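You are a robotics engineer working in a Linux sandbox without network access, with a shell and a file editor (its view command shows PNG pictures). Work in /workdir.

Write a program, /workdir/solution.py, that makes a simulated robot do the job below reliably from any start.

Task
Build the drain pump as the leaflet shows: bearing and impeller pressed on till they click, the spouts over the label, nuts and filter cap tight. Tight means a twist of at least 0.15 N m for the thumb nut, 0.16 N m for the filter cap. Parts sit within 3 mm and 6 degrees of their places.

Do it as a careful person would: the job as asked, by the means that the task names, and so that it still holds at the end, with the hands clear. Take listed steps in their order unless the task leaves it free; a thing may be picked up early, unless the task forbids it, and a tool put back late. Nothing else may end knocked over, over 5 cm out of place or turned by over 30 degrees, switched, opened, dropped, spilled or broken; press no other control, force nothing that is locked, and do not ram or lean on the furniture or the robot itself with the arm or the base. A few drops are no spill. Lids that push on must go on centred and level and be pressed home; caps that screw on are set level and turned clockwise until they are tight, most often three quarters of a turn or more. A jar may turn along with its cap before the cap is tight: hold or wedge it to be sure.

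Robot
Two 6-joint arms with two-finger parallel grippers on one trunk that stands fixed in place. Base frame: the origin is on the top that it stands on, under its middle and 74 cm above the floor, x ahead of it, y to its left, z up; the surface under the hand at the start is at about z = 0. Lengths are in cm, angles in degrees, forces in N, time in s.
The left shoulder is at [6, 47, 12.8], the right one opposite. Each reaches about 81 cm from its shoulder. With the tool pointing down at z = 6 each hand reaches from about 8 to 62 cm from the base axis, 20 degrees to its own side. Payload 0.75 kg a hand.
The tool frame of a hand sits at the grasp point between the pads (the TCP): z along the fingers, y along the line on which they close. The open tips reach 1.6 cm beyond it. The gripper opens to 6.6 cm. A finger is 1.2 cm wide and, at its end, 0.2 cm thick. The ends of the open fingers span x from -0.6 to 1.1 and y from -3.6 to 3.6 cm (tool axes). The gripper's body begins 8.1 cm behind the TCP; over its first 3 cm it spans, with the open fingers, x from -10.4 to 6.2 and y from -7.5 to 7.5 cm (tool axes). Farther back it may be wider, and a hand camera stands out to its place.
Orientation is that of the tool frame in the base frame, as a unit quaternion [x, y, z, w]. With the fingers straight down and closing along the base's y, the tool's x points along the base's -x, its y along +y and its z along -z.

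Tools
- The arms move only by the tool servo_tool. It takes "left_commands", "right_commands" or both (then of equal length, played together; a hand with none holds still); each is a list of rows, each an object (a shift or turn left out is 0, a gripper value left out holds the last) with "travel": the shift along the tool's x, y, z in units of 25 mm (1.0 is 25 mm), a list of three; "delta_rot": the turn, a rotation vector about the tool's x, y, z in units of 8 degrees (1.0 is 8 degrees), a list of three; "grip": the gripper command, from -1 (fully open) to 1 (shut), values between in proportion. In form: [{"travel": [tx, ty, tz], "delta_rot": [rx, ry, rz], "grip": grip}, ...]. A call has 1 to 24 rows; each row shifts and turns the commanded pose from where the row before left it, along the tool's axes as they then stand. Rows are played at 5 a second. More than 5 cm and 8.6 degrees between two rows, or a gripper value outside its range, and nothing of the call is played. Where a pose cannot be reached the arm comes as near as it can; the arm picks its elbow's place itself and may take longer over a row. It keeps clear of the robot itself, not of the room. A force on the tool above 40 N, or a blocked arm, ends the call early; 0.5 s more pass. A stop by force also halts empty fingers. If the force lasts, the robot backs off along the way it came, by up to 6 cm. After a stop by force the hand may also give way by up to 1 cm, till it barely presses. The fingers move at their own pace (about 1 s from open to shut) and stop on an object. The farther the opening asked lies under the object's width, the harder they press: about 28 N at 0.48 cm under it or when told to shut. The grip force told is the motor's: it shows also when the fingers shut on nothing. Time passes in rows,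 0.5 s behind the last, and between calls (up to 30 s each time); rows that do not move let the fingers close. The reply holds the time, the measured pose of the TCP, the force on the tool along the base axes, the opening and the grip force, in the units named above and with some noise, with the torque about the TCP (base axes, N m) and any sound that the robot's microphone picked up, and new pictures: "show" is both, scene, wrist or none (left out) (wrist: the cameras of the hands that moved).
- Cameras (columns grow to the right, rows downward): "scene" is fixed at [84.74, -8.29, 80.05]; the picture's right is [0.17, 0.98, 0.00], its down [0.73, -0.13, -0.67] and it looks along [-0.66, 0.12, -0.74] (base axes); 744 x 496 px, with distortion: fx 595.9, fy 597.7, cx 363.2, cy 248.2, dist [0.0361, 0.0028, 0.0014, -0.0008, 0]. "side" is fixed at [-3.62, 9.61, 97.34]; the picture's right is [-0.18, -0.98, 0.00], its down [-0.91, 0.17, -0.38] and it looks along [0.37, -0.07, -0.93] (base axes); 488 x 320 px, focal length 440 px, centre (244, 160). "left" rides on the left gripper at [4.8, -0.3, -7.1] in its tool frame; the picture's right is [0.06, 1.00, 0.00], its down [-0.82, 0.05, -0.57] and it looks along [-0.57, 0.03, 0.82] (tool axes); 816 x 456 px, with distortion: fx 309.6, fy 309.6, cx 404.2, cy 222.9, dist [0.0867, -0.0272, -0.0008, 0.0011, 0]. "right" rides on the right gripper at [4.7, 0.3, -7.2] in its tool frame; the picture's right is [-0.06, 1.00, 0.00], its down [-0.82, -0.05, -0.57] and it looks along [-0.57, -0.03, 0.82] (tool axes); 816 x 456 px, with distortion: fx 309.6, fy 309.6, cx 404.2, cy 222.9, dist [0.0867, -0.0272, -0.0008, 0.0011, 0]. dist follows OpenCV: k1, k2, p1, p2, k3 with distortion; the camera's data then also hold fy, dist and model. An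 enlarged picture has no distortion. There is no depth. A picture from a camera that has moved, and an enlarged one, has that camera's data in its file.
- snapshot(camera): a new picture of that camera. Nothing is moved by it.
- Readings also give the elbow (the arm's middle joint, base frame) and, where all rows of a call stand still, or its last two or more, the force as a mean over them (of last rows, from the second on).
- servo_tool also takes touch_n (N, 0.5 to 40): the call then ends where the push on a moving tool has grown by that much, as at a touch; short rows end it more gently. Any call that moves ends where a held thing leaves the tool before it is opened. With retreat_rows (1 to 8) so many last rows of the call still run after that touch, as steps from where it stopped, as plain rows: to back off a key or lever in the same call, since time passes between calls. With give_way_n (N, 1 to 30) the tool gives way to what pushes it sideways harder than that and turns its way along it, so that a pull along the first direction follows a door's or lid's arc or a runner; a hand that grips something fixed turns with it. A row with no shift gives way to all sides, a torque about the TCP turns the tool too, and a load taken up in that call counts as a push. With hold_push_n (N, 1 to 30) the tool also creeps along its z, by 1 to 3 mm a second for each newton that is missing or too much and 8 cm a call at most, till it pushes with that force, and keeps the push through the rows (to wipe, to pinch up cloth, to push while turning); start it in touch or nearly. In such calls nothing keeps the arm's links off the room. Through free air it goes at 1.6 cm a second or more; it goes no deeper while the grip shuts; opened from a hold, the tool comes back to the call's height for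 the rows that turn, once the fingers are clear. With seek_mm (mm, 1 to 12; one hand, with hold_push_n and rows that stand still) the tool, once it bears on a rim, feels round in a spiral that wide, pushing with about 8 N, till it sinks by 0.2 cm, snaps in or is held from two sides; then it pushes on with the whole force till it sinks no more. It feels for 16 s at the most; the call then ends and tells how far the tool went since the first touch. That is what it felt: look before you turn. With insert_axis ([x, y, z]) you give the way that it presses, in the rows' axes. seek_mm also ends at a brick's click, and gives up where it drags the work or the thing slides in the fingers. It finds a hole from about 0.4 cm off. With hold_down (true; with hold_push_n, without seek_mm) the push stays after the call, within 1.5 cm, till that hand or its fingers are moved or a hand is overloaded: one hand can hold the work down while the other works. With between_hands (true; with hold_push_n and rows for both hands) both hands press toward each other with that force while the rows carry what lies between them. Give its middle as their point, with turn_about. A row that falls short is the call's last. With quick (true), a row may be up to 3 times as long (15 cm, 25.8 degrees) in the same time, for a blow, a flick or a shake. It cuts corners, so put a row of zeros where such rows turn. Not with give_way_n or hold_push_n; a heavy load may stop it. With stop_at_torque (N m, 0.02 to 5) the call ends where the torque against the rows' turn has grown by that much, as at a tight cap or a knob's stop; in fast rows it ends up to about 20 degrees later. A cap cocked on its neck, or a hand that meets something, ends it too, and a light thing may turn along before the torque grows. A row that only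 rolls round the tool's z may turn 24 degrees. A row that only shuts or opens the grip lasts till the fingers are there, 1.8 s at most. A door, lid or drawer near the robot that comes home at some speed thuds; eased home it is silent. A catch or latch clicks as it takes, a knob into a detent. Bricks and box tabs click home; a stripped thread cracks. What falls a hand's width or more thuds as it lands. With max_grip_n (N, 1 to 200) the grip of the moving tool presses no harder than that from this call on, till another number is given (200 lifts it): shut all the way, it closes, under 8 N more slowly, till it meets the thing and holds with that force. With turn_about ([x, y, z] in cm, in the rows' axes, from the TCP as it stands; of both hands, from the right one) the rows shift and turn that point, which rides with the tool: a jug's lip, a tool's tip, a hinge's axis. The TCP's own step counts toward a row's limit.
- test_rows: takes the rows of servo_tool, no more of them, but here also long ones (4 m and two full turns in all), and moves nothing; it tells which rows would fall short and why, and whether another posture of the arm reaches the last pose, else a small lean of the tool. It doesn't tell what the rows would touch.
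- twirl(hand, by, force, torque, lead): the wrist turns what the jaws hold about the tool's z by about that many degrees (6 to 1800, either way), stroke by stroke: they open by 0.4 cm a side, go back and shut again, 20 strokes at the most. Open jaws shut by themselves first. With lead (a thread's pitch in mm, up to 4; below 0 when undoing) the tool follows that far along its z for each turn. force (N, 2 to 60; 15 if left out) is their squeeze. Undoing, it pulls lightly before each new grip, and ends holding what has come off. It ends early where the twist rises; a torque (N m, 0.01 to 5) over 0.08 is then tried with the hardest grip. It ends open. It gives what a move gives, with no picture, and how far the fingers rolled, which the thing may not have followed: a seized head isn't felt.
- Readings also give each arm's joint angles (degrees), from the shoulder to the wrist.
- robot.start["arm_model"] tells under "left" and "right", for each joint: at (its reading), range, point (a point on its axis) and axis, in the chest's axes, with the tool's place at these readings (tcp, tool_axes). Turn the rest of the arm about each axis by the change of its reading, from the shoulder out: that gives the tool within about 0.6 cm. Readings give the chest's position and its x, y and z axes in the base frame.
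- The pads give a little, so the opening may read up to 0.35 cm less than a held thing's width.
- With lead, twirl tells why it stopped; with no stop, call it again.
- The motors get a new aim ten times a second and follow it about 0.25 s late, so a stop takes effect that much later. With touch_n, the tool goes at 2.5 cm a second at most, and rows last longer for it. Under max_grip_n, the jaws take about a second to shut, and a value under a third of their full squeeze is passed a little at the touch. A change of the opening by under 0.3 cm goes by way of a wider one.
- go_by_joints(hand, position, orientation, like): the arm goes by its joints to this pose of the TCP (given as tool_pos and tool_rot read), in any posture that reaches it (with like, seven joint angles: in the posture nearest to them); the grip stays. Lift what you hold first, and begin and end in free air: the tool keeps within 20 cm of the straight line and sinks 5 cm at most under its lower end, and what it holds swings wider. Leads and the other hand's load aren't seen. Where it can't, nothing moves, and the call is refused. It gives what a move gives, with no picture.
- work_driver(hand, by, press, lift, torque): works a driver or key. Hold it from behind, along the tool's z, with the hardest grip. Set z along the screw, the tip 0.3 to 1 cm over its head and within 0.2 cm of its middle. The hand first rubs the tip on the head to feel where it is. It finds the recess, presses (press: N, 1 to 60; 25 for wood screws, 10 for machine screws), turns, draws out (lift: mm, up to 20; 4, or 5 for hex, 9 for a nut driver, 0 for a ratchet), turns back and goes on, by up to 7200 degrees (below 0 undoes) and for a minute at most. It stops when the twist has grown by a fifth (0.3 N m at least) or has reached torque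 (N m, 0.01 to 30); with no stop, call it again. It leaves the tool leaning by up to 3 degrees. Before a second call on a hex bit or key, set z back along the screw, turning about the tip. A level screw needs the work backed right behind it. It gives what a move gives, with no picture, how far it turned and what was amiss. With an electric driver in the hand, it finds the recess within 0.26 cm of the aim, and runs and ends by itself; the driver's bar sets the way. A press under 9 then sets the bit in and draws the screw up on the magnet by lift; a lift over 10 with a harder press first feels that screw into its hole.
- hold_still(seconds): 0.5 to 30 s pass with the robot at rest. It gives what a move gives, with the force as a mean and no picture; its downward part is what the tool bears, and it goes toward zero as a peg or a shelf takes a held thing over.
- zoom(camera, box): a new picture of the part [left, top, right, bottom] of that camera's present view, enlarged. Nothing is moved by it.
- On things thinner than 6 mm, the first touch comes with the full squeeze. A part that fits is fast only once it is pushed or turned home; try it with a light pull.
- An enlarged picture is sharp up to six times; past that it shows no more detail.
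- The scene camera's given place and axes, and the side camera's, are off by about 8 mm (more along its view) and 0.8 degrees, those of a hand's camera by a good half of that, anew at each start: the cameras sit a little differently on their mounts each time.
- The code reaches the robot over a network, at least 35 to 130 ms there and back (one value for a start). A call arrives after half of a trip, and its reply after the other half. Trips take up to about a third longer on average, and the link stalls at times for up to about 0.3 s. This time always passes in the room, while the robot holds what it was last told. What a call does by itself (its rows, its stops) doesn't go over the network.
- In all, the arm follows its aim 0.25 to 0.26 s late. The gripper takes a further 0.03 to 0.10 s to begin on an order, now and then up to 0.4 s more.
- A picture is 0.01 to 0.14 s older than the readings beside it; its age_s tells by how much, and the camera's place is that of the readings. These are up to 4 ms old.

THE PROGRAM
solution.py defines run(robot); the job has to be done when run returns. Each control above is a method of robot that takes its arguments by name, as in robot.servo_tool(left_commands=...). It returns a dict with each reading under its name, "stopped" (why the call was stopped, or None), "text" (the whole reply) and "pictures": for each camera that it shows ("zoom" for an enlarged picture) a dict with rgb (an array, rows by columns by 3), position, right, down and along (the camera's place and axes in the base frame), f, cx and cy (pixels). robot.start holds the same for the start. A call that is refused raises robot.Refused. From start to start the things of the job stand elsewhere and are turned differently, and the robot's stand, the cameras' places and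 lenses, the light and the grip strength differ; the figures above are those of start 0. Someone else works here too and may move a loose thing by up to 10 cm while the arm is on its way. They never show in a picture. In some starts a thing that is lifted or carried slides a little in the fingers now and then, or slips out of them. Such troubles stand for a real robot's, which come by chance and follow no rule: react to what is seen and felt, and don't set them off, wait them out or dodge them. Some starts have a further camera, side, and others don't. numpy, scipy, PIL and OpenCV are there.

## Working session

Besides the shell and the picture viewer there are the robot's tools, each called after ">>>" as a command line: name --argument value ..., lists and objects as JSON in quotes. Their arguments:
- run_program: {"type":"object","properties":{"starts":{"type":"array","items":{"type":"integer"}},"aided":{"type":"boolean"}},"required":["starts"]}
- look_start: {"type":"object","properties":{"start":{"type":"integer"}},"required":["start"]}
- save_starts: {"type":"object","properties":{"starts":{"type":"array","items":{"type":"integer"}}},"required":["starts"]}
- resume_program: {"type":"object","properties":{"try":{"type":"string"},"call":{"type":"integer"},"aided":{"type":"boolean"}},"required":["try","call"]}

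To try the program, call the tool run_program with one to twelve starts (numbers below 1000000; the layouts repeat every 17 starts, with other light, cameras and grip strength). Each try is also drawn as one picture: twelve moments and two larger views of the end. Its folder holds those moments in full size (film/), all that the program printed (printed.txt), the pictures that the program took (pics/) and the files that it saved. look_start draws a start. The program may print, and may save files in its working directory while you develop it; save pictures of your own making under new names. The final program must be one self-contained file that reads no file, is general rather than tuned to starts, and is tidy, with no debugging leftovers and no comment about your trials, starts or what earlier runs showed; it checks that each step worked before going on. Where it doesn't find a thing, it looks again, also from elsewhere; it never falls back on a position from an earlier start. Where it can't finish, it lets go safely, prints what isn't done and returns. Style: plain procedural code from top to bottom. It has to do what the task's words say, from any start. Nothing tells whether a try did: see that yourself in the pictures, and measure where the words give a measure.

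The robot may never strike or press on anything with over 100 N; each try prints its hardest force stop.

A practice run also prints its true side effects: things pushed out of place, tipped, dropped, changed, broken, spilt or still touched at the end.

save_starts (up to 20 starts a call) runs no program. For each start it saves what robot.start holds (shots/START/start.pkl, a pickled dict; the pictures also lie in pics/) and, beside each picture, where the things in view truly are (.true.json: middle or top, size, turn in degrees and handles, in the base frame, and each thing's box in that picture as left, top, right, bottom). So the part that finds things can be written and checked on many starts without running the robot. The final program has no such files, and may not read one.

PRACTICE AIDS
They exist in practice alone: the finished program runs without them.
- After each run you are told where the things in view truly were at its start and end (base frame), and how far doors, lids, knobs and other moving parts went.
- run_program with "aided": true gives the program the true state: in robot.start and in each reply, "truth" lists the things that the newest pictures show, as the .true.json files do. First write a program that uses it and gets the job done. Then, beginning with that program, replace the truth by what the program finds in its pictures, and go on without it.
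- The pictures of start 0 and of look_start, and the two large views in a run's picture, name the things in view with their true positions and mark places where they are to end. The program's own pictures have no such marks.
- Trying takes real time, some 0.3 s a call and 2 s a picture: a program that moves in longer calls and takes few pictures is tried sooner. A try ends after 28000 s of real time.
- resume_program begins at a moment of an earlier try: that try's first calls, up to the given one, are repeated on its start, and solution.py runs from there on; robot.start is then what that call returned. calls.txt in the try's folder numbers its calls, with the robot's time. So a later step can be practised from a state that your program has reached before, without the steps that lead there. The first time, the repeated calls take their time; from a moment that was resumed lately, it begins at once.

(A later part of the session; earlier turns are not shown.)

```bash
cd /workdir && cat src/e_arm.py src/f_see.py
```

```text
# ---------------------------------------------------------------- the arms

UPPER_ARM, ELBOW_KINK, FOREARM, HAND_LENGTH = 30.585, 11.227, 30.0, 19.97
JOINT_LOW = np.array([-170, -98, 29, -85, 12, -166])
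JOINT_HIGH = np.array([170, 66, 172, 85, 122, 166])
STICKING = np.array([0.3, 0.55, 0.33, 0.12, 0.05, 0.25])
DOWN = np.diag([-1.0, 1.0, -1.0, 1.0])


def call(job, tool, **arguments):
    """Calls a tool of the robot and keeps its readings and the sounds heard."""
    reply = getattr(job['robot'], tool)(**arguments)
    job['readings'].update({key: value for key, value in reply.items() if key != 'pictures'})
    for line in reply['text'].splitlines():
        if line.startswith('heard'):
            job['heard'] += [word.strip(',;') for word in line.split()]
    return reply


def reading(arm, name):
    return arm['job']['readings'][f"{arm['name']}_{name}"]


def read_pose(arm):
    pose = shift(*reading(arm, 'tool_pos'))
    pose[:3, :3] = Rotation.from_quat(reading(arm, 'tool_rot')).as_matrix()
    return pose


def make_arm(job, name):
    """An arm's state; 'errors' holds its six joint offsets and the six errors of its camera's mount."""
    start = job['robot'].start
    picture = start['pictures'].get(name) or call(job, 'snapshot', camera=name)['pictures'][name]
    links = start['arm_model'][name]
    arm = {'job': job, 'name': name, 'sense': np.sign(links['axis'][0][2]), 'errors': np.zeros(12), 'lag': np.zeros(6),
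           'shoulder': np.add(start['chest position'], links['point'][1]), 'held': None, 'hold': None,
           'span': 0.0, 'lens': make_lens(picture)}
    arm['mount'] = inverse(read_pose(arm)) @ camera_pose(picture)
    return arm


def chain(arm, joints):
    """The tool's pose at these joint angles, and a point on and the direction of each joint's axis."""
    sense = arm['sense']
    links = [('z', sense, 0, 0), ('y', 1, ELBOW_KINK, UPPER_ARM), ('y', 1, -ELBOW_KINK, FOREARM),
             ('z', sense, 0, 0), ('y', 1, 0, 0), ('z', sense, 0, HAND_LENGTH)]
    pose, axes = shift(*arm['shoulder']), []
    for (axis, sign, zero, length), angle in zip(links, joints):
        axes.append((pose[:3, 3], sign * pose[:3, 'xyz'.index(axis)]))
        pose = pose @ turn(axis, sign * angle + zero) @ shift(z=length)
    return pose, axes


def solve_joints(arm, pose):
    """The joint angles for a pose; beyond its reach the arm is left straight."""
    wrist = pose[:3, 3] - HAND_LENGTH * pose[:3, 2] - arm['shoulder']
    bend = np.arccos(np.clip((wrist @ wrist - UPPER_ARM ** 2 - FOREARM ** 2) / (2 * UPPER_ARM * FOREARM), -1, 1))
    lean = (np.arctan2(np.hypot(*wrist[:2]), wrist[2])
            - np.arctan2(FOREARM * np.sin(bend), UPPER_ARM + FOREARM * np.cos(bend)))
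    rest = (turn('z', heading(wrist)) @ turn('y', np.degrees(lean + bend)))[:3, :3].T @ pose[:3, :3]
    return np.array([arm['sense'] * heading(wrist), np.degrees(lean) - ELBOW_KINK, np.degrees(bend) + ELBOW_KINK,
                     arm['sense'] * heading(rest[:, 2]), np.degrees(np.arccos(np.clip(rest[2, 2], -1, 1))),
                     arm['sense'] * heading([-rest[2, 0], rest[2, 1]])])


def joints_of(arm):
    """The true joint angles: the readings with the calibrated offsets."""
    return solve_joints(arm, read_pose(arm)) + arm['errors'][:6]


def tool_pose(arm):
    return chain(arm, joints_of(arm))[0]


def reaches(arm, pose):
    true = solve_joints(arm, pose)
    read = true - arm['errors'][:6]
    return bool(true[2] >= JOINT_LOW[2] and np.all(read >= JOINT_LOW) and np.all(read <= JOINT_HIGH))


def grip_for(gap):
    return float(np.clip(1 - gap / 3.3, -1, 1))


def servo(arm, rows, **options):
    return call(arm['job'], 'servo_tool', **{arm['name'] + '_commands': rows}, **options)


def play(arm, aims, gap=None, rest=0, **options):
    """Plays the steps between successive joint aims as rows; gives the last reply."""
    poses = [chain(arm, aim - arm['errors'][:6])[0] for aim in aims]
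    rows = []
    for before, after in zip(poses, poses[1:]):
        step = step_between(np.eye(4), inverse(before) @ after)
        pieces = int(max(np.linalg.norm(step[:3]) / 4.9, np.degrees(np.linalg.norm(step[3:])) / 8.5)) + 1
        row = {'travel': (step[:3] / pieces / 2.5).tolist(), 'delta_rot': (np.degrees(step[3:]) / pieces / 8).tolist()}
        rows += [dict(row) for _ in range(pieces)]
    rows += [{} for _ in range(rest)]
    if gap is not None:
        rows[0]['grip'] = grip_for(gap)
    for first in range(0, len(rows), 24):
        reply = servo(arm, rows[first:first + 24], **options)
        if reply['stopped']:
            break
    return reply


def drive(arm, path, **options):
    """Moves through the joint angles, aiming past each by what the joint's friction holds back."""
    last, lag = joints_of(arm), arm['lag']
    aims = [last + lag]
    for joints in path:
        lag = np.clip(lag + 12 * (joints - last), -STICKING, STICKING)
        aims.append(joints + lag)
        last = joints
    reply = play(arm, aims, **options)
    arm['lag'] = 0 * lag if reply['stopped'] else lag
    return reply


def path_through(arm, poses, pace, joints):
    """Joint angles along straight lines through the poses, at most pace (cm) apart and slowing toward each."""
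    path = []
    for pose in poses:
        start, goal = chain(arm, joints)[0], solve_joints(arm, pose)
        swing = max(np.abs(goal - joints).max(), np.degrees(np.linalg.norm(step_between(start, pose)[3:])))
        count = int(np.ceil(max(np.linalg.norm(pose[:3, 3] - start[:3, 3]) / pace, swing / 7.5, 1)))
        for share in np.r_[np.arange(1, count), count - 0.3, count] / count:
            between = chain(arm, joints + share * (goal - joints))[0]
            between[:3, 3] = start[:3, 3] + share * (pose[:3, 3] - start[:3, 3])
            straight, rounded = solve_joints(arm, between), joints + share * (goal - joints)
            path.append(straight if reaches(arm, between) and np.abs(straight - rounded).max() < 40 else rounded)
        joints = goal
    return path


def move(arm, *poses, pace=3.0, **options):
    return drive(arm, path_through(arm, poses, pace, joints_of(arm)), **options)


def settle(arm, pose, within=0.3, tries=3):
    """Repeats a move in free air until the soft joints have come near enough."""
    for _ in range(tries):
        miss = step_between(tool_pose(arm), pose)
        if np.linalg.norm(miss[:3]) < within and np.degrees(np.linalg.norm(miss[3:])) < 3 * within:
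            return
        drive(arm, [solve_joints(arm, pose)], rest=1)


def lowered(arm, joints, point, height):
    """The joint angles after the shoulder alone has brought a point of the tool to a height."""
    joints = joints.copy()
    for _ in range(3):
        pose, axes = chain(arm, joints)
        place = apply(pose, point)
        joints[1] += np.degrees((height - place[2]) / np.cross(axes[1][1], place - axes[1][0])[2])
    return joints


def trim(arm, point, target, within, tries=4):
    """Turns waist and elbow, the finest joints, until lowering the shoulder would land a tool's point on the target."""
    for attempt in range(tries + 1):
        joints = joints_of(arm)
        landings = [apply(chain(arm, lowered(arm, joints + change, point, target[2]))[0], point)[:2]
                    for change in (np.zeros(6), np.eye(6)[0], np.eye(6)[2])]
        miss = target[:2] - landings[0]
        if np.linalg.norm(miss) < within * (1 + attempt / 6) or attempt == tries:
            return np.linalg.norm(miss)
        slopes = np.c_[landings[1] - landings[0], landings[2] - landings[0]]
        change = np.linalg.solve(slopes, miss)
        change[np.abs(change) * np.linalg.norm(slopes, axis=0) < 0.6 * within] = 0
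        joints[[0, 2]] += np.clip(0.85 * change, -2, 2)
        drive(arm, [joints], rest=1)


def slacken(arm):
    """Aims the joints at where they stand, so that the hand doesn't creep on when it is shaken."""
    play(arm, [joints_of(arm) + arm['lag'], joints_of(arm)])
    arm['lag'] = np.zeros(6)


def set_gap(arm, gap):
    """Opens or shuts the fingers; gives the opening that they came to."""
    servo(arm, [{'grip': grip_for(gap)}])
    return reading(arm, 'finger_gap')


# ---------------------------------------------------------------- measuring parts and calibrating the arms on them

BOARD_TOP = 0.9
BOARD_EDGE = 21.0
WORKPLACE = shift(23.5, 0, BOARD_TOP)
ARM_ERRORS = np.r_[1.5, 0.7, 0.7, 3.5, 2.5, 3.0, [0.5] * 3, np.radians([0.45] * 3)]


def eye_of(arm, read_joints):
    """The camera's true pose, and the twist (point, turn, shift) that each of the arm's errors gives it."""
    tool, axes = chain(arm, read_joints + arm['errors'][:6])
    eye = tool @ nudged(arm['mount'], arm['errors'][6:])
    twists = [(point, np.radians(axis), np.zeros(3)) for point, axis in axes]
    twists += [(eye[:3, 3], np.zeros(3), axis) for axis in tool[:3, :3].T]
    twists += [(eye[:3, 3], axis, np.zeros(3)) for axis in tool[:3, :3].T]
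    return tool, eye, np.array(twists)


def error_slopes(twists, place):
    """How a thing seen at this place moves with each of the arm's errors."""
    return np.c_[np.cross(twists[:, 1], place - twists[:, 0]) + twists[:, 2], twists[:, 1]].T


def move_mark(part, pose, doubt):
    """Starts a new landmark for a part that has been found, or may have moved, within doubt (cm) of a pose."""
    level = part['kind'] != 'ring' and pose[0, 3] > BOARD_EDGE and tilt(pose) < 8 and pose[2, 3] < BOARD_TOP + 2
    part['mark'] = {'kind': part['kind'], 'pose': pose, 'doubt': doubt, 'level': level, 'column': None}
    part['seat'] = None


def suspect(part, pose, doubt=0.5):
    """Takes a part to be near a pose until a close look has made sure of it."""
    move_mark(part, pose, doubt)
    part['checked'] = False


def lose(part, place):
    """Forgets where a part is, but for a place at which to begin the search."""
    part['mark'], part['seat'], part['job']['hint'] = None, None, place[:2]


def carrier(part):
    """The motor for a part that is seated on it, or else the part itself."""
    return part if part['seat'] is None else part['job']['motor']


def located(part):
    return carrier(part)['mark'] is not None


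def pose_of(part):
    return part['mark']['pose'] if part['seat'] is None else pose_of(part['job']['motor']) @ part['seat']


def points_of(part):
    return apply(pose_of(part), part['model']['points'][::3])


def distance(a, b):
    """The distance of two poses along the board."""
    return np.linalg.norm(a[:2, 3] - b[:2, 3])


def adjust(job):
    """Finds the arms' errors and the landmarks' poses that agree best with all sightings."""
    arms, marks = job['arms'], job['marks']
    size = 24 + 6 * len(marks)
    for round_ in range(5):
        normal, pull = np.zeros((size, size)), np.zeros(size)
        terms = [(np.arange(12) + 12 * k, np.eye(12), arm['errors'], np.diag(ARM_ERRORS ** -2.0), np.inf)
                 for k, arm in enumerate(arms)]
        for mark in marks:
            pose, columns = mark['pose'], np.arange(6) + mark['column']
            terms.append((columns, np.eye(6), np.zeros(6), np.linalg.inv(spread(30, 30, 60, 60)), np.inf))
            if mark['level']:
                miss = np.r_[pose[2, 3] - BOARD_TOP, np.cross(UP, pose[:3, 2])[:2]]
                terms.append((columns[2:5], np.eye(3), miss, np.diag([300.0, 1e5, 1e5]), 4.0 if round_ else 400.0))
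        for arm, joints, mark, seen, information in job['sightings']:
            tool, eye, twists = eye_of(arm, joints)
            slopes, axes = error_slopes(twists, (eye @ seen)[:3, 3]), np.kron(np.eye(2), eye[:3, :3])
            columns = np.arange(12) + 12 * (arm is arms[1])
            if mark is None:
                columns, slopes, miss = columns[6:], slopes[:, 6:], step_between(tool, eye @ seen)
            else:
                columns, slopes = np.r_[columns, np.arange(6) + mark['column']], np.c_[slopes, -np.eye(6)]
                miss = step_between(mark['pose'], eye @ seen)
            terms.append((columns, slopes, miss, axes @ information @ axes.T, 12.0 if round_ else 1000.0))
        for columns, slopes, miss, information, tolerance in terms:
            weighted = slopes.T @ information / (1 + miss @ information @ miss / tolerance)
            normal[np.ix_(columns, columns)] += weighted @ slopes
            pull[columns] -= weighted @ miss
        step = np.linalg.solve(normal, pull)
        for k, arm in enumerate(arms):
            arm['errors'] = arm['errors'] + step[12 * k:12 * k + 12]
        for mark in marks:
            mark['pose'] = nudged(mark['pose'], step[mark['column']:mark['column'] + 6])
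    job['covariance'] = np.linalg.inv(normal)


def note_sighting(arm, view, mark, fit):
    """Adds a fit of a landmark (or, with no mark, of the arm's own fingers) to the sightings."""
    job = arm['job']
    if mark is not None and mark['column'] is None:
        mark['column'], mark['pose'] = 24 + 6 * len(job['marks']), fit['pose']
        job['marks'].append(mark)
    ray = fit['pose'][:3, 3] - view['pose'][:3, 3]
    large = mark is None or SYMMETRY[mark['kind']] == 360
    noise = spread(0.03, 0.03, 0.25, 0.2) if large else spread(0.04, 0.04, 1, 1)
    noise[:3, :3] += (0.006 if large else 0.015) ** 2 * np.outer(ray, ray)
    information = np.linalg.inv(np.linalg.inv(fit['information'] + 1e-3 * np.eye(6)) + noise)
    axes = np.kron(np.eye(2), view['pose'][:3, :3])
    seen = inverse(view['pose']) @ fit['pose']
    job['sightings'].append((arm, view['joints'], mark, seen, axes.T @ information @ axes))
    adjust(job)


def has_seen(arm, part):
    return any(seer is arm and mark is part['mark'] for seer, _, mark, _, _ in arm['job']['sightings'])


def doubt_about(arm, mark):
    """Covariance of where the arm's camera will find a landmark."""
    job = arm['job']
    slopes = error_slopes(eye_of(arm, joints_of(arm) - arm['errors'][:6])[2], mark['pose'][:3, 3])
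    columns = np.arange(12) + 12 * (arm is job['arms'][1])
    own = spread(0.15, 0.15, 0.7, 0.7)
    if mark['column'] is None:
        own = spread(mark['doubt'], 0.15 if mark['level'] else 0.5, 0.7 if mark['level'] else 8, 5)
    else:
        columns, slopes = np.r_[columns, np.arange(6) + mark['column']], np.c_[slopes, -np.eye(6)]
    return own + slopes @ job['covariance'][np.ix_(columns, columns)] @ slopes.T


def hand_view(arm, picture):
    """A picture of the hand's camera, with the calibrated pose of the camera and the fingers as a screen."""
    view = make_view(picture)
    view['joints'] = solve_joints(arm, view['pose'] @ inverse(arm['mount']))
    view['tool'], view['pose'], _ = eye_of(arm, view['joints'])
    view['screens'] = [(finger_screen(reading(arm, 'finger_gap')), view['tool'])]
    return view


def zoom_on(job, camera, lens, points, margin):
    """An enlarged picture of the points with a margin (cm) round them."""
    plain = (np.clip(project(lens, points), 0, lens['size']) - lens['centre']) / lens['f']
    squares = (plain ** 2).sum(axis=1, keepdims=True)
    pixels = lens['centre'] + lens['f'] * plain * (1 + lens['bulge'][0] * squares + lens['bulge'][1] * squares ** 2)
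    border = margin * lens['f'] / np.linalg.norm(points.mean(axis=0) - lens['pose'][:3, 3])
    low, high = np.maximum(pixels.min(axis=0) - border, 0), np.minimum(pixels.max(axis=0) + border, lens['size'])
    half = lens['size'] * np.clip(((high - low) / lens['size']).max(), 1 / 5, 0.9) / 2
    middle = np.clip((low + high) / 2, half, lens['size'] - half)
    frame = [int(round(value)) for value in (*(middle - half), *(middle + half))]
    return call(job, 'zoom', camera=camera, box=frame)['pictures']['zoom']


def hand_lens(arm, tool):
    """The hand camera's data with the tool at a pose."""
    return arm['lens'] | {'pose': tool @ nudged(arm['mount'], arm['errors'][6:])}


def close_up(arm, points, margin):
    return hand_view(arm, zoom_on(arm['job'], arm['name'], hand_lens(arm, tool_pose(arm)), points, margin))


def calibrate_fingers(arm):
    """Finds the camera's place on the hand from where it shows the fingers."""
    for gap in (2.4, 5.5):
        model = finger_outline(set_gap(arm, gap))
        view = close_up(arm, apply(tool_pose(arm), [TIP + (0, 3.6, 0), TIP - (0, 3.6, 0)]), 1.8)
        view['screens'] = []
        fit = search(model, [view['tool'] @ shift(z=z) for z in (0, -0.6, 0.6)], spread(0.6, 0.6, 0.6, 0.6), view, 1.6)
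        trace('fingers', view, [(model, fit['pose'])], fit)  # DEV
        if fit['score'] > 0.6:
            note_sighting(arm, view, None, fit)


def resting_parts(job):
    return [part for part in job['parts']
            if located(part) and all(arm['held'] is not carrier(part) for arm in job['arms'])]


def screens_near(job, part):
    """The models and poses of the other things that may hide some of a part."""
    screens = [(arm['held']['model'], tool_pose(arm) @ arm['hold']) for arm in job['arms'] if arm['held']]
    return screens + [(other['model'], pose_of(other)) for other in resting_parts(job)
                      if other is not part and distance(pose_of(other), pose_of(part)) < 14]


def flipped(model, pose):
    """The pose turned end for end about the middle of the model's widest section."""
    radii = np.hypot(*model['points'][:, :2].T)
    heights = model['points'][radii > 0.9 * radii.max(), 2]
    return pose @ shift(z=heights.min() + heights.max()) @ turn('x', 180)


def nearest_twin(kind, pose, reference):
    """Of the poses in which a part looks the same, the one turned least from the reference."""
    if kind in ('ring', 'collar') and tilt(pose) > 90:
        pose = flipped(MODELS[kind], pose)
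    angle = heading(pose[:3, :3].T @ reference[:3, 0])
    return pose @ turn('z', angle - (wrapped(angle, SYMMETRY[kind]) if SYMMETRY[kind] else 0))


def mistakes(kind, pose):
    """The other poses of a part that may be taken for this one: a third of a turn round, or upside down."""
    return [pose @ turn('z', 120), pose @ turn('z', 240)] if SYMMETRY[kind] == 360 else [flipped(MODELS[kind], pose)]


def leaning(model, pose, angle):
    """A pose of a model, and the same leant about its middle in six directions."""
    middle = shift(*middle_of(model))
    return [pose] + [pose @ middle @ turn('z', way) @ turn('y', angle) @ turn('z', -way) @ inverse(middle)
                     for way in range(0, 360, 60)]


def look(arm, part):
    """Measures a part from where the hand stands; gives the proof of its being about where it was expected, or 0."""
    kind, mark, model = part['kind'], part['mark'], part['model']
    covariance, screens = doubt_about(arm, mark), screens_near(arm['job'], part)
    slack = float(np.clip(2.8 * np.sqrt(np.linalg.eigvalsh(covariance[:3, :3])[-1]), 0.6, 8))
    unsure = np.degrees(np.sqrt(covariance[3, 3] + covariance[4, 4])) > 3
    spins = [0]
    if mark['column'] is None and SYMMETRY[kind] and mark['doubt'] > 0.3:
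        widest = 5 * int(np.ceil(3 * mark['doubt']))
        spins = range(-widest, widest + 1, 5) if SYMMETRY[kind] == 360 else range(0, SYMMETRY[kind], 6)
    guesses = [mark['pose'] @ turn('z', spin) for spin in spins] + (leaning(model, mark['pose'], 7) if unsure else [])
    view = close_up(arm, points_of(part), 0.7 * slack + 0.3)
    fits = [fit for fit in matches(model, guesses, covariance, view, slack, screens)
            if slack < 2.5 or has_colour(kind, fit['pose'], view)]
    if fits and (slack > 2.5 or unsure or not part['checked']):
        rough = max(fits, key=lambda fit: fit['proof'])
        trace('rough ' + kind, view, [(model, rough['pose'])], rough, mark['pose'])  # DEV
        rivals = [rough['pose']] + ([] if part['checked'] else mistakes(kind, rough['pose']))
        view = close_up(arm, np.vstack([apply(pose, model['points']) for pose in rivals]), 0.8)
        fits = [search(model, leaning(model, pose, 4) if unsure else [pose], covariance, view, 0.8, screens)
                for pose in rivals]
        log('   rivals', *[float(fit['proof']) for fit in fits])  # DEV
        fits.sort(key=lambda fit: -fit['proof'])
    trace(kind, view, [(model, fit['pose']) for fit in fits[:1]], *((fits[0], mark['pose']) if fits else ()))  # DEV
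    if not fits or fits[0]['score'] < (0.3 if 45 < tilt(mark['pose']) < 135 else 0.42) or fits[0]['proof'] < 0.15:
        return 0.0
    fit = fits[0] | {'pose': nearest_twin(kind, fits[0]['pose'], mark['pose'])}
    moved = distance(fit['pose'], mark['pose']) > slack or tilt(inverse(mark['pose']) @ fit['pose']) > 20
    if mark['column'] is None or moved:
        move_mark(part, fit['pose'], 0.3)
    note_sighting(arm, view, part['mark'], fit)
    return fit['proof']


def look_afresh(arm, part, doubts=(0.3, 2.0)):
    """Measures a part that may have shifted, ever more widely; a part that isn't there counts as lost."""
    for doubt in doubts:
        move_mark(part, pose_of(part), doubt)
        if look(arm, part):
            return True
    lose(part, pose_of(part)[:3, 3])
    return False


def look_at_held(arm):
    """Measures how the part sits in the fingers; tells whether it was found there."""
    model = arm['held']['model']
    view = close_up(arm, apply(tool_pose(arm) @ arm['hold'], model['points']), 0.7)
    for slack, angles in ((0.5, (0, -5, 5)), (0.95, range(-24, 25, 6))):
        guesses = [view['tool'] @ shift(*TIP) @ turn('y', angle) @ shift(*-TIP) @ arm['hold'] for angle in angles]
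        fit = search(model, guesses, spread(0.3, 0.3, 4, 4), view, slack)
        trace('held ' + arm['held']['kind'], view, [(model, fit['pose'])], fit, view['tool'] @ arm['hold'])  # DEV
        if fit['score'] > 0.4 and fit['count'] > 40:
            arm['hold'] = inverse(view['tool']) @ fit['pose']
            return True
    return False


def look_at_fitted(arm, part, doubt=0.08):
    """Measures a part on the pump near its seat; gives its pose in the seat's frame, or None."""
    kind, model = part['kind'], part['model']
    expected, screens = pose_of(part), screens_near(arm['job'], part)
    view = close_up(arm, apply(expected, model['points']), 1.6)
    spins = range(0, SYMMETRY[kind], 15) if 0 < SYMMETRY[kind] < 360 else [0]
    near = [expected @ shift(z=rise) @ turn('z', spin) for rise in (0, 0.6, 1.4) for spin in spins]
    far = [pose for rise in (0.3, 1.6, 4) for spin in spins
           for pose in leaning(model, expected @ shift(z=rise) @ turn('z', spin), 8)]
    for guesses, covariance, slack in ((near, spread(doubt, 0.6, 2, 6), 0.7), (far, spread(0.3, 0.8, 6, 6), 0.95)):
        fit = search(model, guesses, covariance, view, slack, screens)
        trace('fitted ' + kind, view, [(model, fit['pose'])], fit, expected)  # DEV
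        if fit['score'] > (0.4 if fit['count'] > 200 else 0.45) and fit['count'] > 25:
            return inverse(expected) @ fit['pose']
    return None
```

```bash
cd /workdir && cat src/h_find.py
```

```text
# ---------------------------------------------------------------- finding the parts

KIT = ('motor', 'housing', 'ring', 'filter', 'impeller', 'bearing', 'cap', 'collar', 'rotor', 'nut', 'nut', 'nut')
# The least proof that may be a part; the dark rotor shows poorly in the hand's shadow.
FAIR_PROOF = dict.fromkeys(MODELS, 0.42) | {'motor': 0.38, 'pump': 0.38, 'rotor': 0.36, 'nut': 0.46, 'cap': 0.47}
PLAIN_PROOF = 0.62
# The tilts at which a part may rest, each with the number of directions to try.
STANDING, LYING, LEANING = {0: 1}, {90: 48, 180: 1}, {20: 10, 40: 18, 62: 24, 80: 30}
POSTURES = (STANDING, LYING, LEANING)


def stances(kind, place, tilts):
    """The poses in which a part may rest at a place with these tilts; a large one may be astride the board's edge."""
    spins = [turn('z', spin) for spin in range(0, SYMMETRY[kind] or 1, 6 if SYMMETRY[kind] == 360 else 15)]
    if tilts is STANDING:
        return [shift(*place) @ shift(z=0.4 * (kind == 'ring')) @ spin for spin in spins]
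    if SYMMETRY[kind] == 360 and (tilts is LYING or kind != 'housing'):
        return [shift(*place) @ turn('y', -9 if tilts is LYING else -5) @ spin for spin in spins]
    if kind == 'housing':
        tilts, spins = {20: 8, 40: 12, 62: 15, 85: 18, 115: 15, 150: 9, 180: 1}, spins[::5]
    poses = [turn('z', 360 * k / ways) @ turn('y', angle) @ spin @ shift(*-middle_of(MODELS[kind]))
             for angle, ways in tilts.items() for k in range(ways) for spin in spins[::1 if kind == 'housing' else 3]]
    return [shift(*place) @ shift(z=-apply(pose, MODELS[kind]['points'])[:, 2].min()) @ pose for pose in poses]


def girth(part):
    return np.hypot(*part['model']['points'][:, :2].T).mean()


def centre_of(part, pose=None):
    return apply(pose_of(part) if pose is None else pose, middle_of(part['model']))


def vacant(part, pose, close=False):
    """Whether a part could rest at a pose: short of the leaflet, not in or under another, nor where grips were empty.

    Much smaller parts don't count, since it may have pushed them aside; nor do unsure ones against a close look.
    """
    middle = centre_of(part, pose)
    for other in resting_parts(part['job']):
        if girth(other) < 0.55 * girth(part) or close and not other['checked']:
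            continue
        place, above = apply(inverse(pose_of(other)), [middle, middle + 50 * UP])
        apart = np.linalg.norm(middle - centre_of(other))
        near = other is not part['job']['motor'] and apart < 0.9 * (girth(part) + girth(other))
        if carrier(other) is not part and (near or hides(other['model'], above, place[None])[0]):
            return False
    empty_grips = sum(np.linalg.norm(middle - place) < 1.5 for place in part['job']['empty'])
    return empty_grips < 3 and -5 < middle[0] < (LEAFLET_FOOT[0] + 1.5 if abs(middle[1]) < 25 else 58)


def unscreened(job, eye, points, screens=()):
    """Which of the points neither the large parts nearby nor the given (model, pose) pairs hide from an eye."""
    nearby = [(part['model'], pose_of(part)) for part in resting_parts(job)
              if SYMMETRY[part['kind']] >= 180 and 2.5 < distance(pose_of(part), shift(*points.mean(axis=0))) < 14]
    seen = np.ones(len(points), bool)
    for model, place in [*nearby, *screens]:
        seen &= ~hides(model, apply(inverse(place), eye), apply(inverse(place), points))
    return seen


def could_be(part, view, pose):
    """Whether a view may show a part at a pose: its colour is there, the place is open, and no other is mistaken."""
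    eye = view['pose'][:3, 3]
    alike = [eye + 2 * (centre_of(other) - eye) for other in resting_parts(part['job'])
             if other['checked'] and other['kind'] != 'collar'
             and 0.6 < girth(other) / girth(part) < 1.7 and girth(part) < 1]
    covers = hides(part['model'], apply(inverse(pose), eye), apply(inverse(pose), np.reshape(alike, (-1, 3)))).any()
    return (not covers and has_colour(part['kind'], pose, view) and vacant(part, pose)
            and unscreened(part['job'], eye, apply(pose, part['model']['points'][::12])).mean() > 0.3)


def missing(job, kinds=MODELS):
    return [part for part in job['parts'] if part['kind'] in kinds and part['mark'] is None and part['seat'] is None]


def adopt_leads(job):
    """Takes each missing part, for the time being, to be at the best lead that there is for its kind."""
    for part in missing(job):
        leads = job['leads'].get(part['kind'], [])
        while leads and not located(part):
            pose, doubt = leads.pop(0)
            if vacant(part, pose):
                suspect(part, pose, doubt)


def merit(fit):
    """A fit's proof, less a little if the part would have to lean on something."""
    return fit['proof'] - 0.06 * (abs(wrapped(tilt(fit['pose']), 90)) > 12)


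def sightings_of(part, view, place, slack, tilts):
    """Likely fits of a part within slack (cm) of a place; a tipped one is fitted again, more finely, where it shows."""
    kind, model, likely = part['kind'], part['model'], partial(could_be, part, view)
    covariance, keep = (spread(5, 0.3, 2, 5), 5) if tilts is STANDING else (spread(5, 0.5, 10, 10), 20)
    fits, middles = matches(model, stances(kind, place, tilts), covariance, view, slack, (), keep, likely), []
    for fit in () if tilts is STANDING else sorted(fits, key=merit, reverse=True):
        middle = np.r_[centre_of(part, fit['pose'])[:2], place[2]]
        elsewhere = all(np.linalg.norm(middle - other) > 2 * girth(part) for other in middles)
        if fit['proof'] > 0.2 and len(middles) < 3 and elsewhere:
            middles.append(middle)
            spun = [fit['pose'] @ turn('z', spin) for spin in range(0, SYMMETRY[kind], 6)]
            others = [] if SYMMETRY[kind] == 360 else stances(kind, middle, tilts) + [flipped(model, fit['pose'])]
            fits += matches(model, spun + others, covariance, view, 1.5, (), 12, likely)
    fits = [fit | {'view': view} for fit in fits]  # DEV
    return [fit for fit in fits if merit(fit) > FAIR_PROOF[kind] and likely(fit['pose'])]


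def distinct(fits, apart):
    """The best of the fits at each place, the best first."""
    kept = []
    for fit in sorted(fits, key=merit, reverse=True):
        kept += [fit] * all(distance(fit['pose'], other['pose']) > apart for other in kept)
    return kept


def recognise(job, views, slack, doubt, postures):
    """Gathers leads to the missing parts within slack (cm) of the places that the (view, place) pairs show."""
    for kind in dict.fromkeys(part['kind'] for part in missing(job)):
        parts, fits = missing(job, [kind]), []
        for tilts in [STANDING] if kind == 'collar' else postures:
            for view, place in views:
                if sum(merit(fit) > (0.5 if kind == 'housing' else 0.66) for fit in fits) < len(parts):
                    fits = distinct(fits + sightings_of(parts[0], view, place, slack, tilts), 3 * girth(parts[0]))
        for fit in fits[:len(parts) + 2]: trace('lead ' + kind, fit['view'], [(parts[0]['model'], fit['pose'])], fit)  # DEV
        job['leads'][kind] = [(fit['pose'], doubt) for fit in fits[:len(parts) + 2]]
        adopt_leads(job)


def board_place(x, y):
    """A place on the board, or between its height and the table's where the board may already have ended."""
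    return np.array([x, y, BOARD_TOP if x > BOARD_EDGE else 0.6])


def patch_round(place, half, heights=(-1, 6)):
    return place + [(x, y, z) for x in (-half, 0, half) for y in (-half, 0, half) for z in heights]


def share_seen(arm, tool, points):
    """The share of the points that the hand's camera has in plain view from a pose of the tool."""
    lens = hand_lens(arm, tool)
    eye = lens['pose'][:3, 3]
    steep = unit(eye - points)[:, 2] > 0.55
    return (steep & in_view(lens, points, 8) & unscreened(arm['job'], eye, points, [(finger_screen(6.6), tool)])).mean()


def visit(job, points, arm=None):
    """Takes an empty hand to a new vantage from which its camera shows the points; gives that arm."""
    middle = points.mean(axis=0)
    spot = shift(*middle)
    free = [arm for arm in job['arms'] if not arm['held'] and stretch(arm, spot) < 65]
    arm = arm or min(free or job['arms'], key=lambda arm: stretch(arm, spot) + 0.2 * distance(tool_pose(arm), spot))
    make_way(arm)
    if arm['held']:
        set_down(arm, free_spots(arm['held']))
    blocks, others, start = hand_blocks(6.6), obstacles(job), tool_pose(arm)
    height = max(17 + 0.3 * middle[2], unknown_height(job) + 3)
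    poses = [shift(*middle[:2], height) @ turn('z', way) @ shift(x=-back) @ DOWN
             for way in range(0, 360, 20) for back in (12, 7)]
    costs = [strain(arm, pose, blocks, others) + distance(pose, start) / 80 + 2 * (distance(pose, start) < 6)
             for pose in poses]
    best = min(np.argsort(costs)[:12], key=lambda k: costs[k] - 4 * share_seen(arm, poses[k], points))
    if costs[best] < np.inf:
        travel(arm, poses[best], gap=6.6)
    return arm


def confirm(arm, part):
    """Looks at a part; its place is sure once it shows plainly, or fairly and just as it did before."""
    before, doubt = pose_of(part), part['mark']['doubt']
    proof = look(arm, part) * vacant(part, pose_of(part), close=True)
    steady = (np.linalg.norm(centre_of(part) - centre_of(part, before)) < 0.4 + 2 * doubt
              and tilt(inverse(before) @ pose_of(part)) < 12)
    part['checked'] |= proof > (FAIR_PROOF[part['kind']] if steady else PLAIN_PROOF)


def reconsider(arm, part):
    """Tries every stance of a part round the place where it was thought to be; tells whether one of them fits."""
    place, foot = board_place(*centre_of(part)[:2]), points_of(part)[:, 2].min()
    place[2] = foot if foot > 4 else place[2]
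    view = close_up(arm, points_of(part), 3)
    fits = [fit for tilts in POSTURES for fit in sightings_of(part, view, place, 4, tilts)]
    for fit in sorted(fits, key=merit)[-1:]: trace('anew ' + part['kind'], view, [(part['model'], fit['pose'])], fit)  # DEV
    if fits:
        suspect(part, max(fits, key=merit)['pose'], 0.4)
    return bool(fits)


def look_round(part, arm=None):
    """Takes a hand to where it sees a part well, and looks at all loose parts in view; gives that arm."""
    arm = visit(part['job'], points_of(part), arm)
    for other in resting_parts(part['job']):
        enough = 0.4 if other is part else 0.85
        if other['seat'] is None and share_seen(arm, tool_pose(arm), points_of(other)) > enough:
            confirm(arm, other)
    return arm


def match_arms(job):
    """Has both hands look at a part near the workplace, so that the arms agree on where things are."""
    parts = [part for part in resting_parts(job) if part['checked']]
    for part in sorted(parts, key=lambda part: distance(pose_of(part), WORKPLACE) - 2 * girth(part))[:4]:
        for arm in job['arms']:
            if not has_seen(arm, part):
                look_round(part, arm)
        if all(has_seen(arm, part) for arm in job['arms']):
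            return


def follow_up(job):
    """Looks closely, from other sides, at each part whose place isn't sure yet, and forgets those that aren't there."""
    while part := next((part for part in resting_parts(job) if not part['checked'] and part['kind'] != 'collar'), None):
        for attempt in range(3):
            arm = look_round(part)
            if part['checked'] or attempt == 2 or not reconsider(arm, part):
                break
        if not part['checked']:
            lose(part, pose_of(part)[:3, 3])
            adopt_leads(job)
    job['leads'] = {}


def scan_scene(job, postures):
    """Looks for the missing parts in enlarged pictures of the fixed camera, and learns how far that camera is off."""
    places = [board_place(x, y) for y in (0, -20, 20, -40, 40) for x in (38, 18)]
    views = [make_view(zoom_on(job, 'scene', job['scene'], patch_round(place, 10), 2)) for place in places]
    for view in views:
        view['pose'][:2, 3] += job['scene error']
    recognise(job, list(zip(views, places)), 12, 1.4, postures)
    leads = [(part, centre_of(part)) for part in resting_parts(job) if not part['checked']]
    follow_up(job)
    errors = [centre_of(part) - place for part, place in leads if part['checked']]
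    if len(errors) > 4:
        error = np.median(errors, axis=0)[:2]
        job['scene error'] += error
        for part, _ in leads:
            if located(part) and part['mark']['column'] is None:
                suspect(part, shift(*error) @ pose_of(part), 0.7)


def scan_places(job, places):
    """Looks for the missing parts with a hand's camera, at the first place and all others in view; gives the rest."""
    arm = visit(job, patch_round(places[0], 5, [1]))
    shown = [True] + [share_seen(arm, tool_pose(arm), patch_round(place, 5, [1])) > 0.85 for place in places[1:]]
    margin = 0.6 + min(map(girth, missing(job, GRIPS) or missing(job)))
    views = [(close_up(arm, patch_round(place, 5), margin), place) for place, show in zip(places, shown) if show]
    for view, place in views: trace('cell %d %d %d' % tuple(place), view, [])  # DEV
    recognise(job, views, 6.5, 0.4, POSTURES)
    follow_up(job)
    return [place for place, show in zip(places, shown) if not show]


def sweep(job, hint):
    """Searches for the missing parts from a place outward, until all are found or every place has been seen."""
    places = [board_place(x, y) for x in (13, 23, 33, 43) for y in range(-45, 46, 10) if x > 20 or abs(y) < 40]
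    places.append(board_place(*hint))
    if located(job['motor']) and np.linalg.norm(pose_of(job['motor'])[:2, 3] - hint) < 9:
        places.append(apply(pose_of(job['motor']), (0, 0, 8.1 if job['motor']['kind'] == 'pump' else 4.6)))
    places.sort(key=lambda place: np.linalg.norm(place[:2] - hint))
    for visits in range(len(places)):
        if visits == 2 and missing(job, GRIPS):
            scan_scene(job, POSTURES)
        if places and missing(job, GRIPS):
            places = scan_places(job, places)


def find(job, wanted):
    """Makes sure of the parts' places, searching for any that was just lost and for the wanted ones.

    Before the last search all loose parts are forgotten, in case a wanted one has been taken for another.
    """
    follow_up(job)
    if job['hint'] is not None:
        sweep(job, job['hint'])
    if not all(map(located, wanted)):
        sweep(job, np.array([33, 8]))
    if not all(map(located, wanted)):
        for part in resting_parts(job):
            if part is not job['motor'] and part['seat'] is None:
                lose(part, np.array([18, -8]))
        sweep(job, np.array([18, -8]))
    job['hint'] = None
    for part in wanted:
        if not located(part):
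            raise RuntimeError(f"the {part['kind']} is nowhere to be seen")
```

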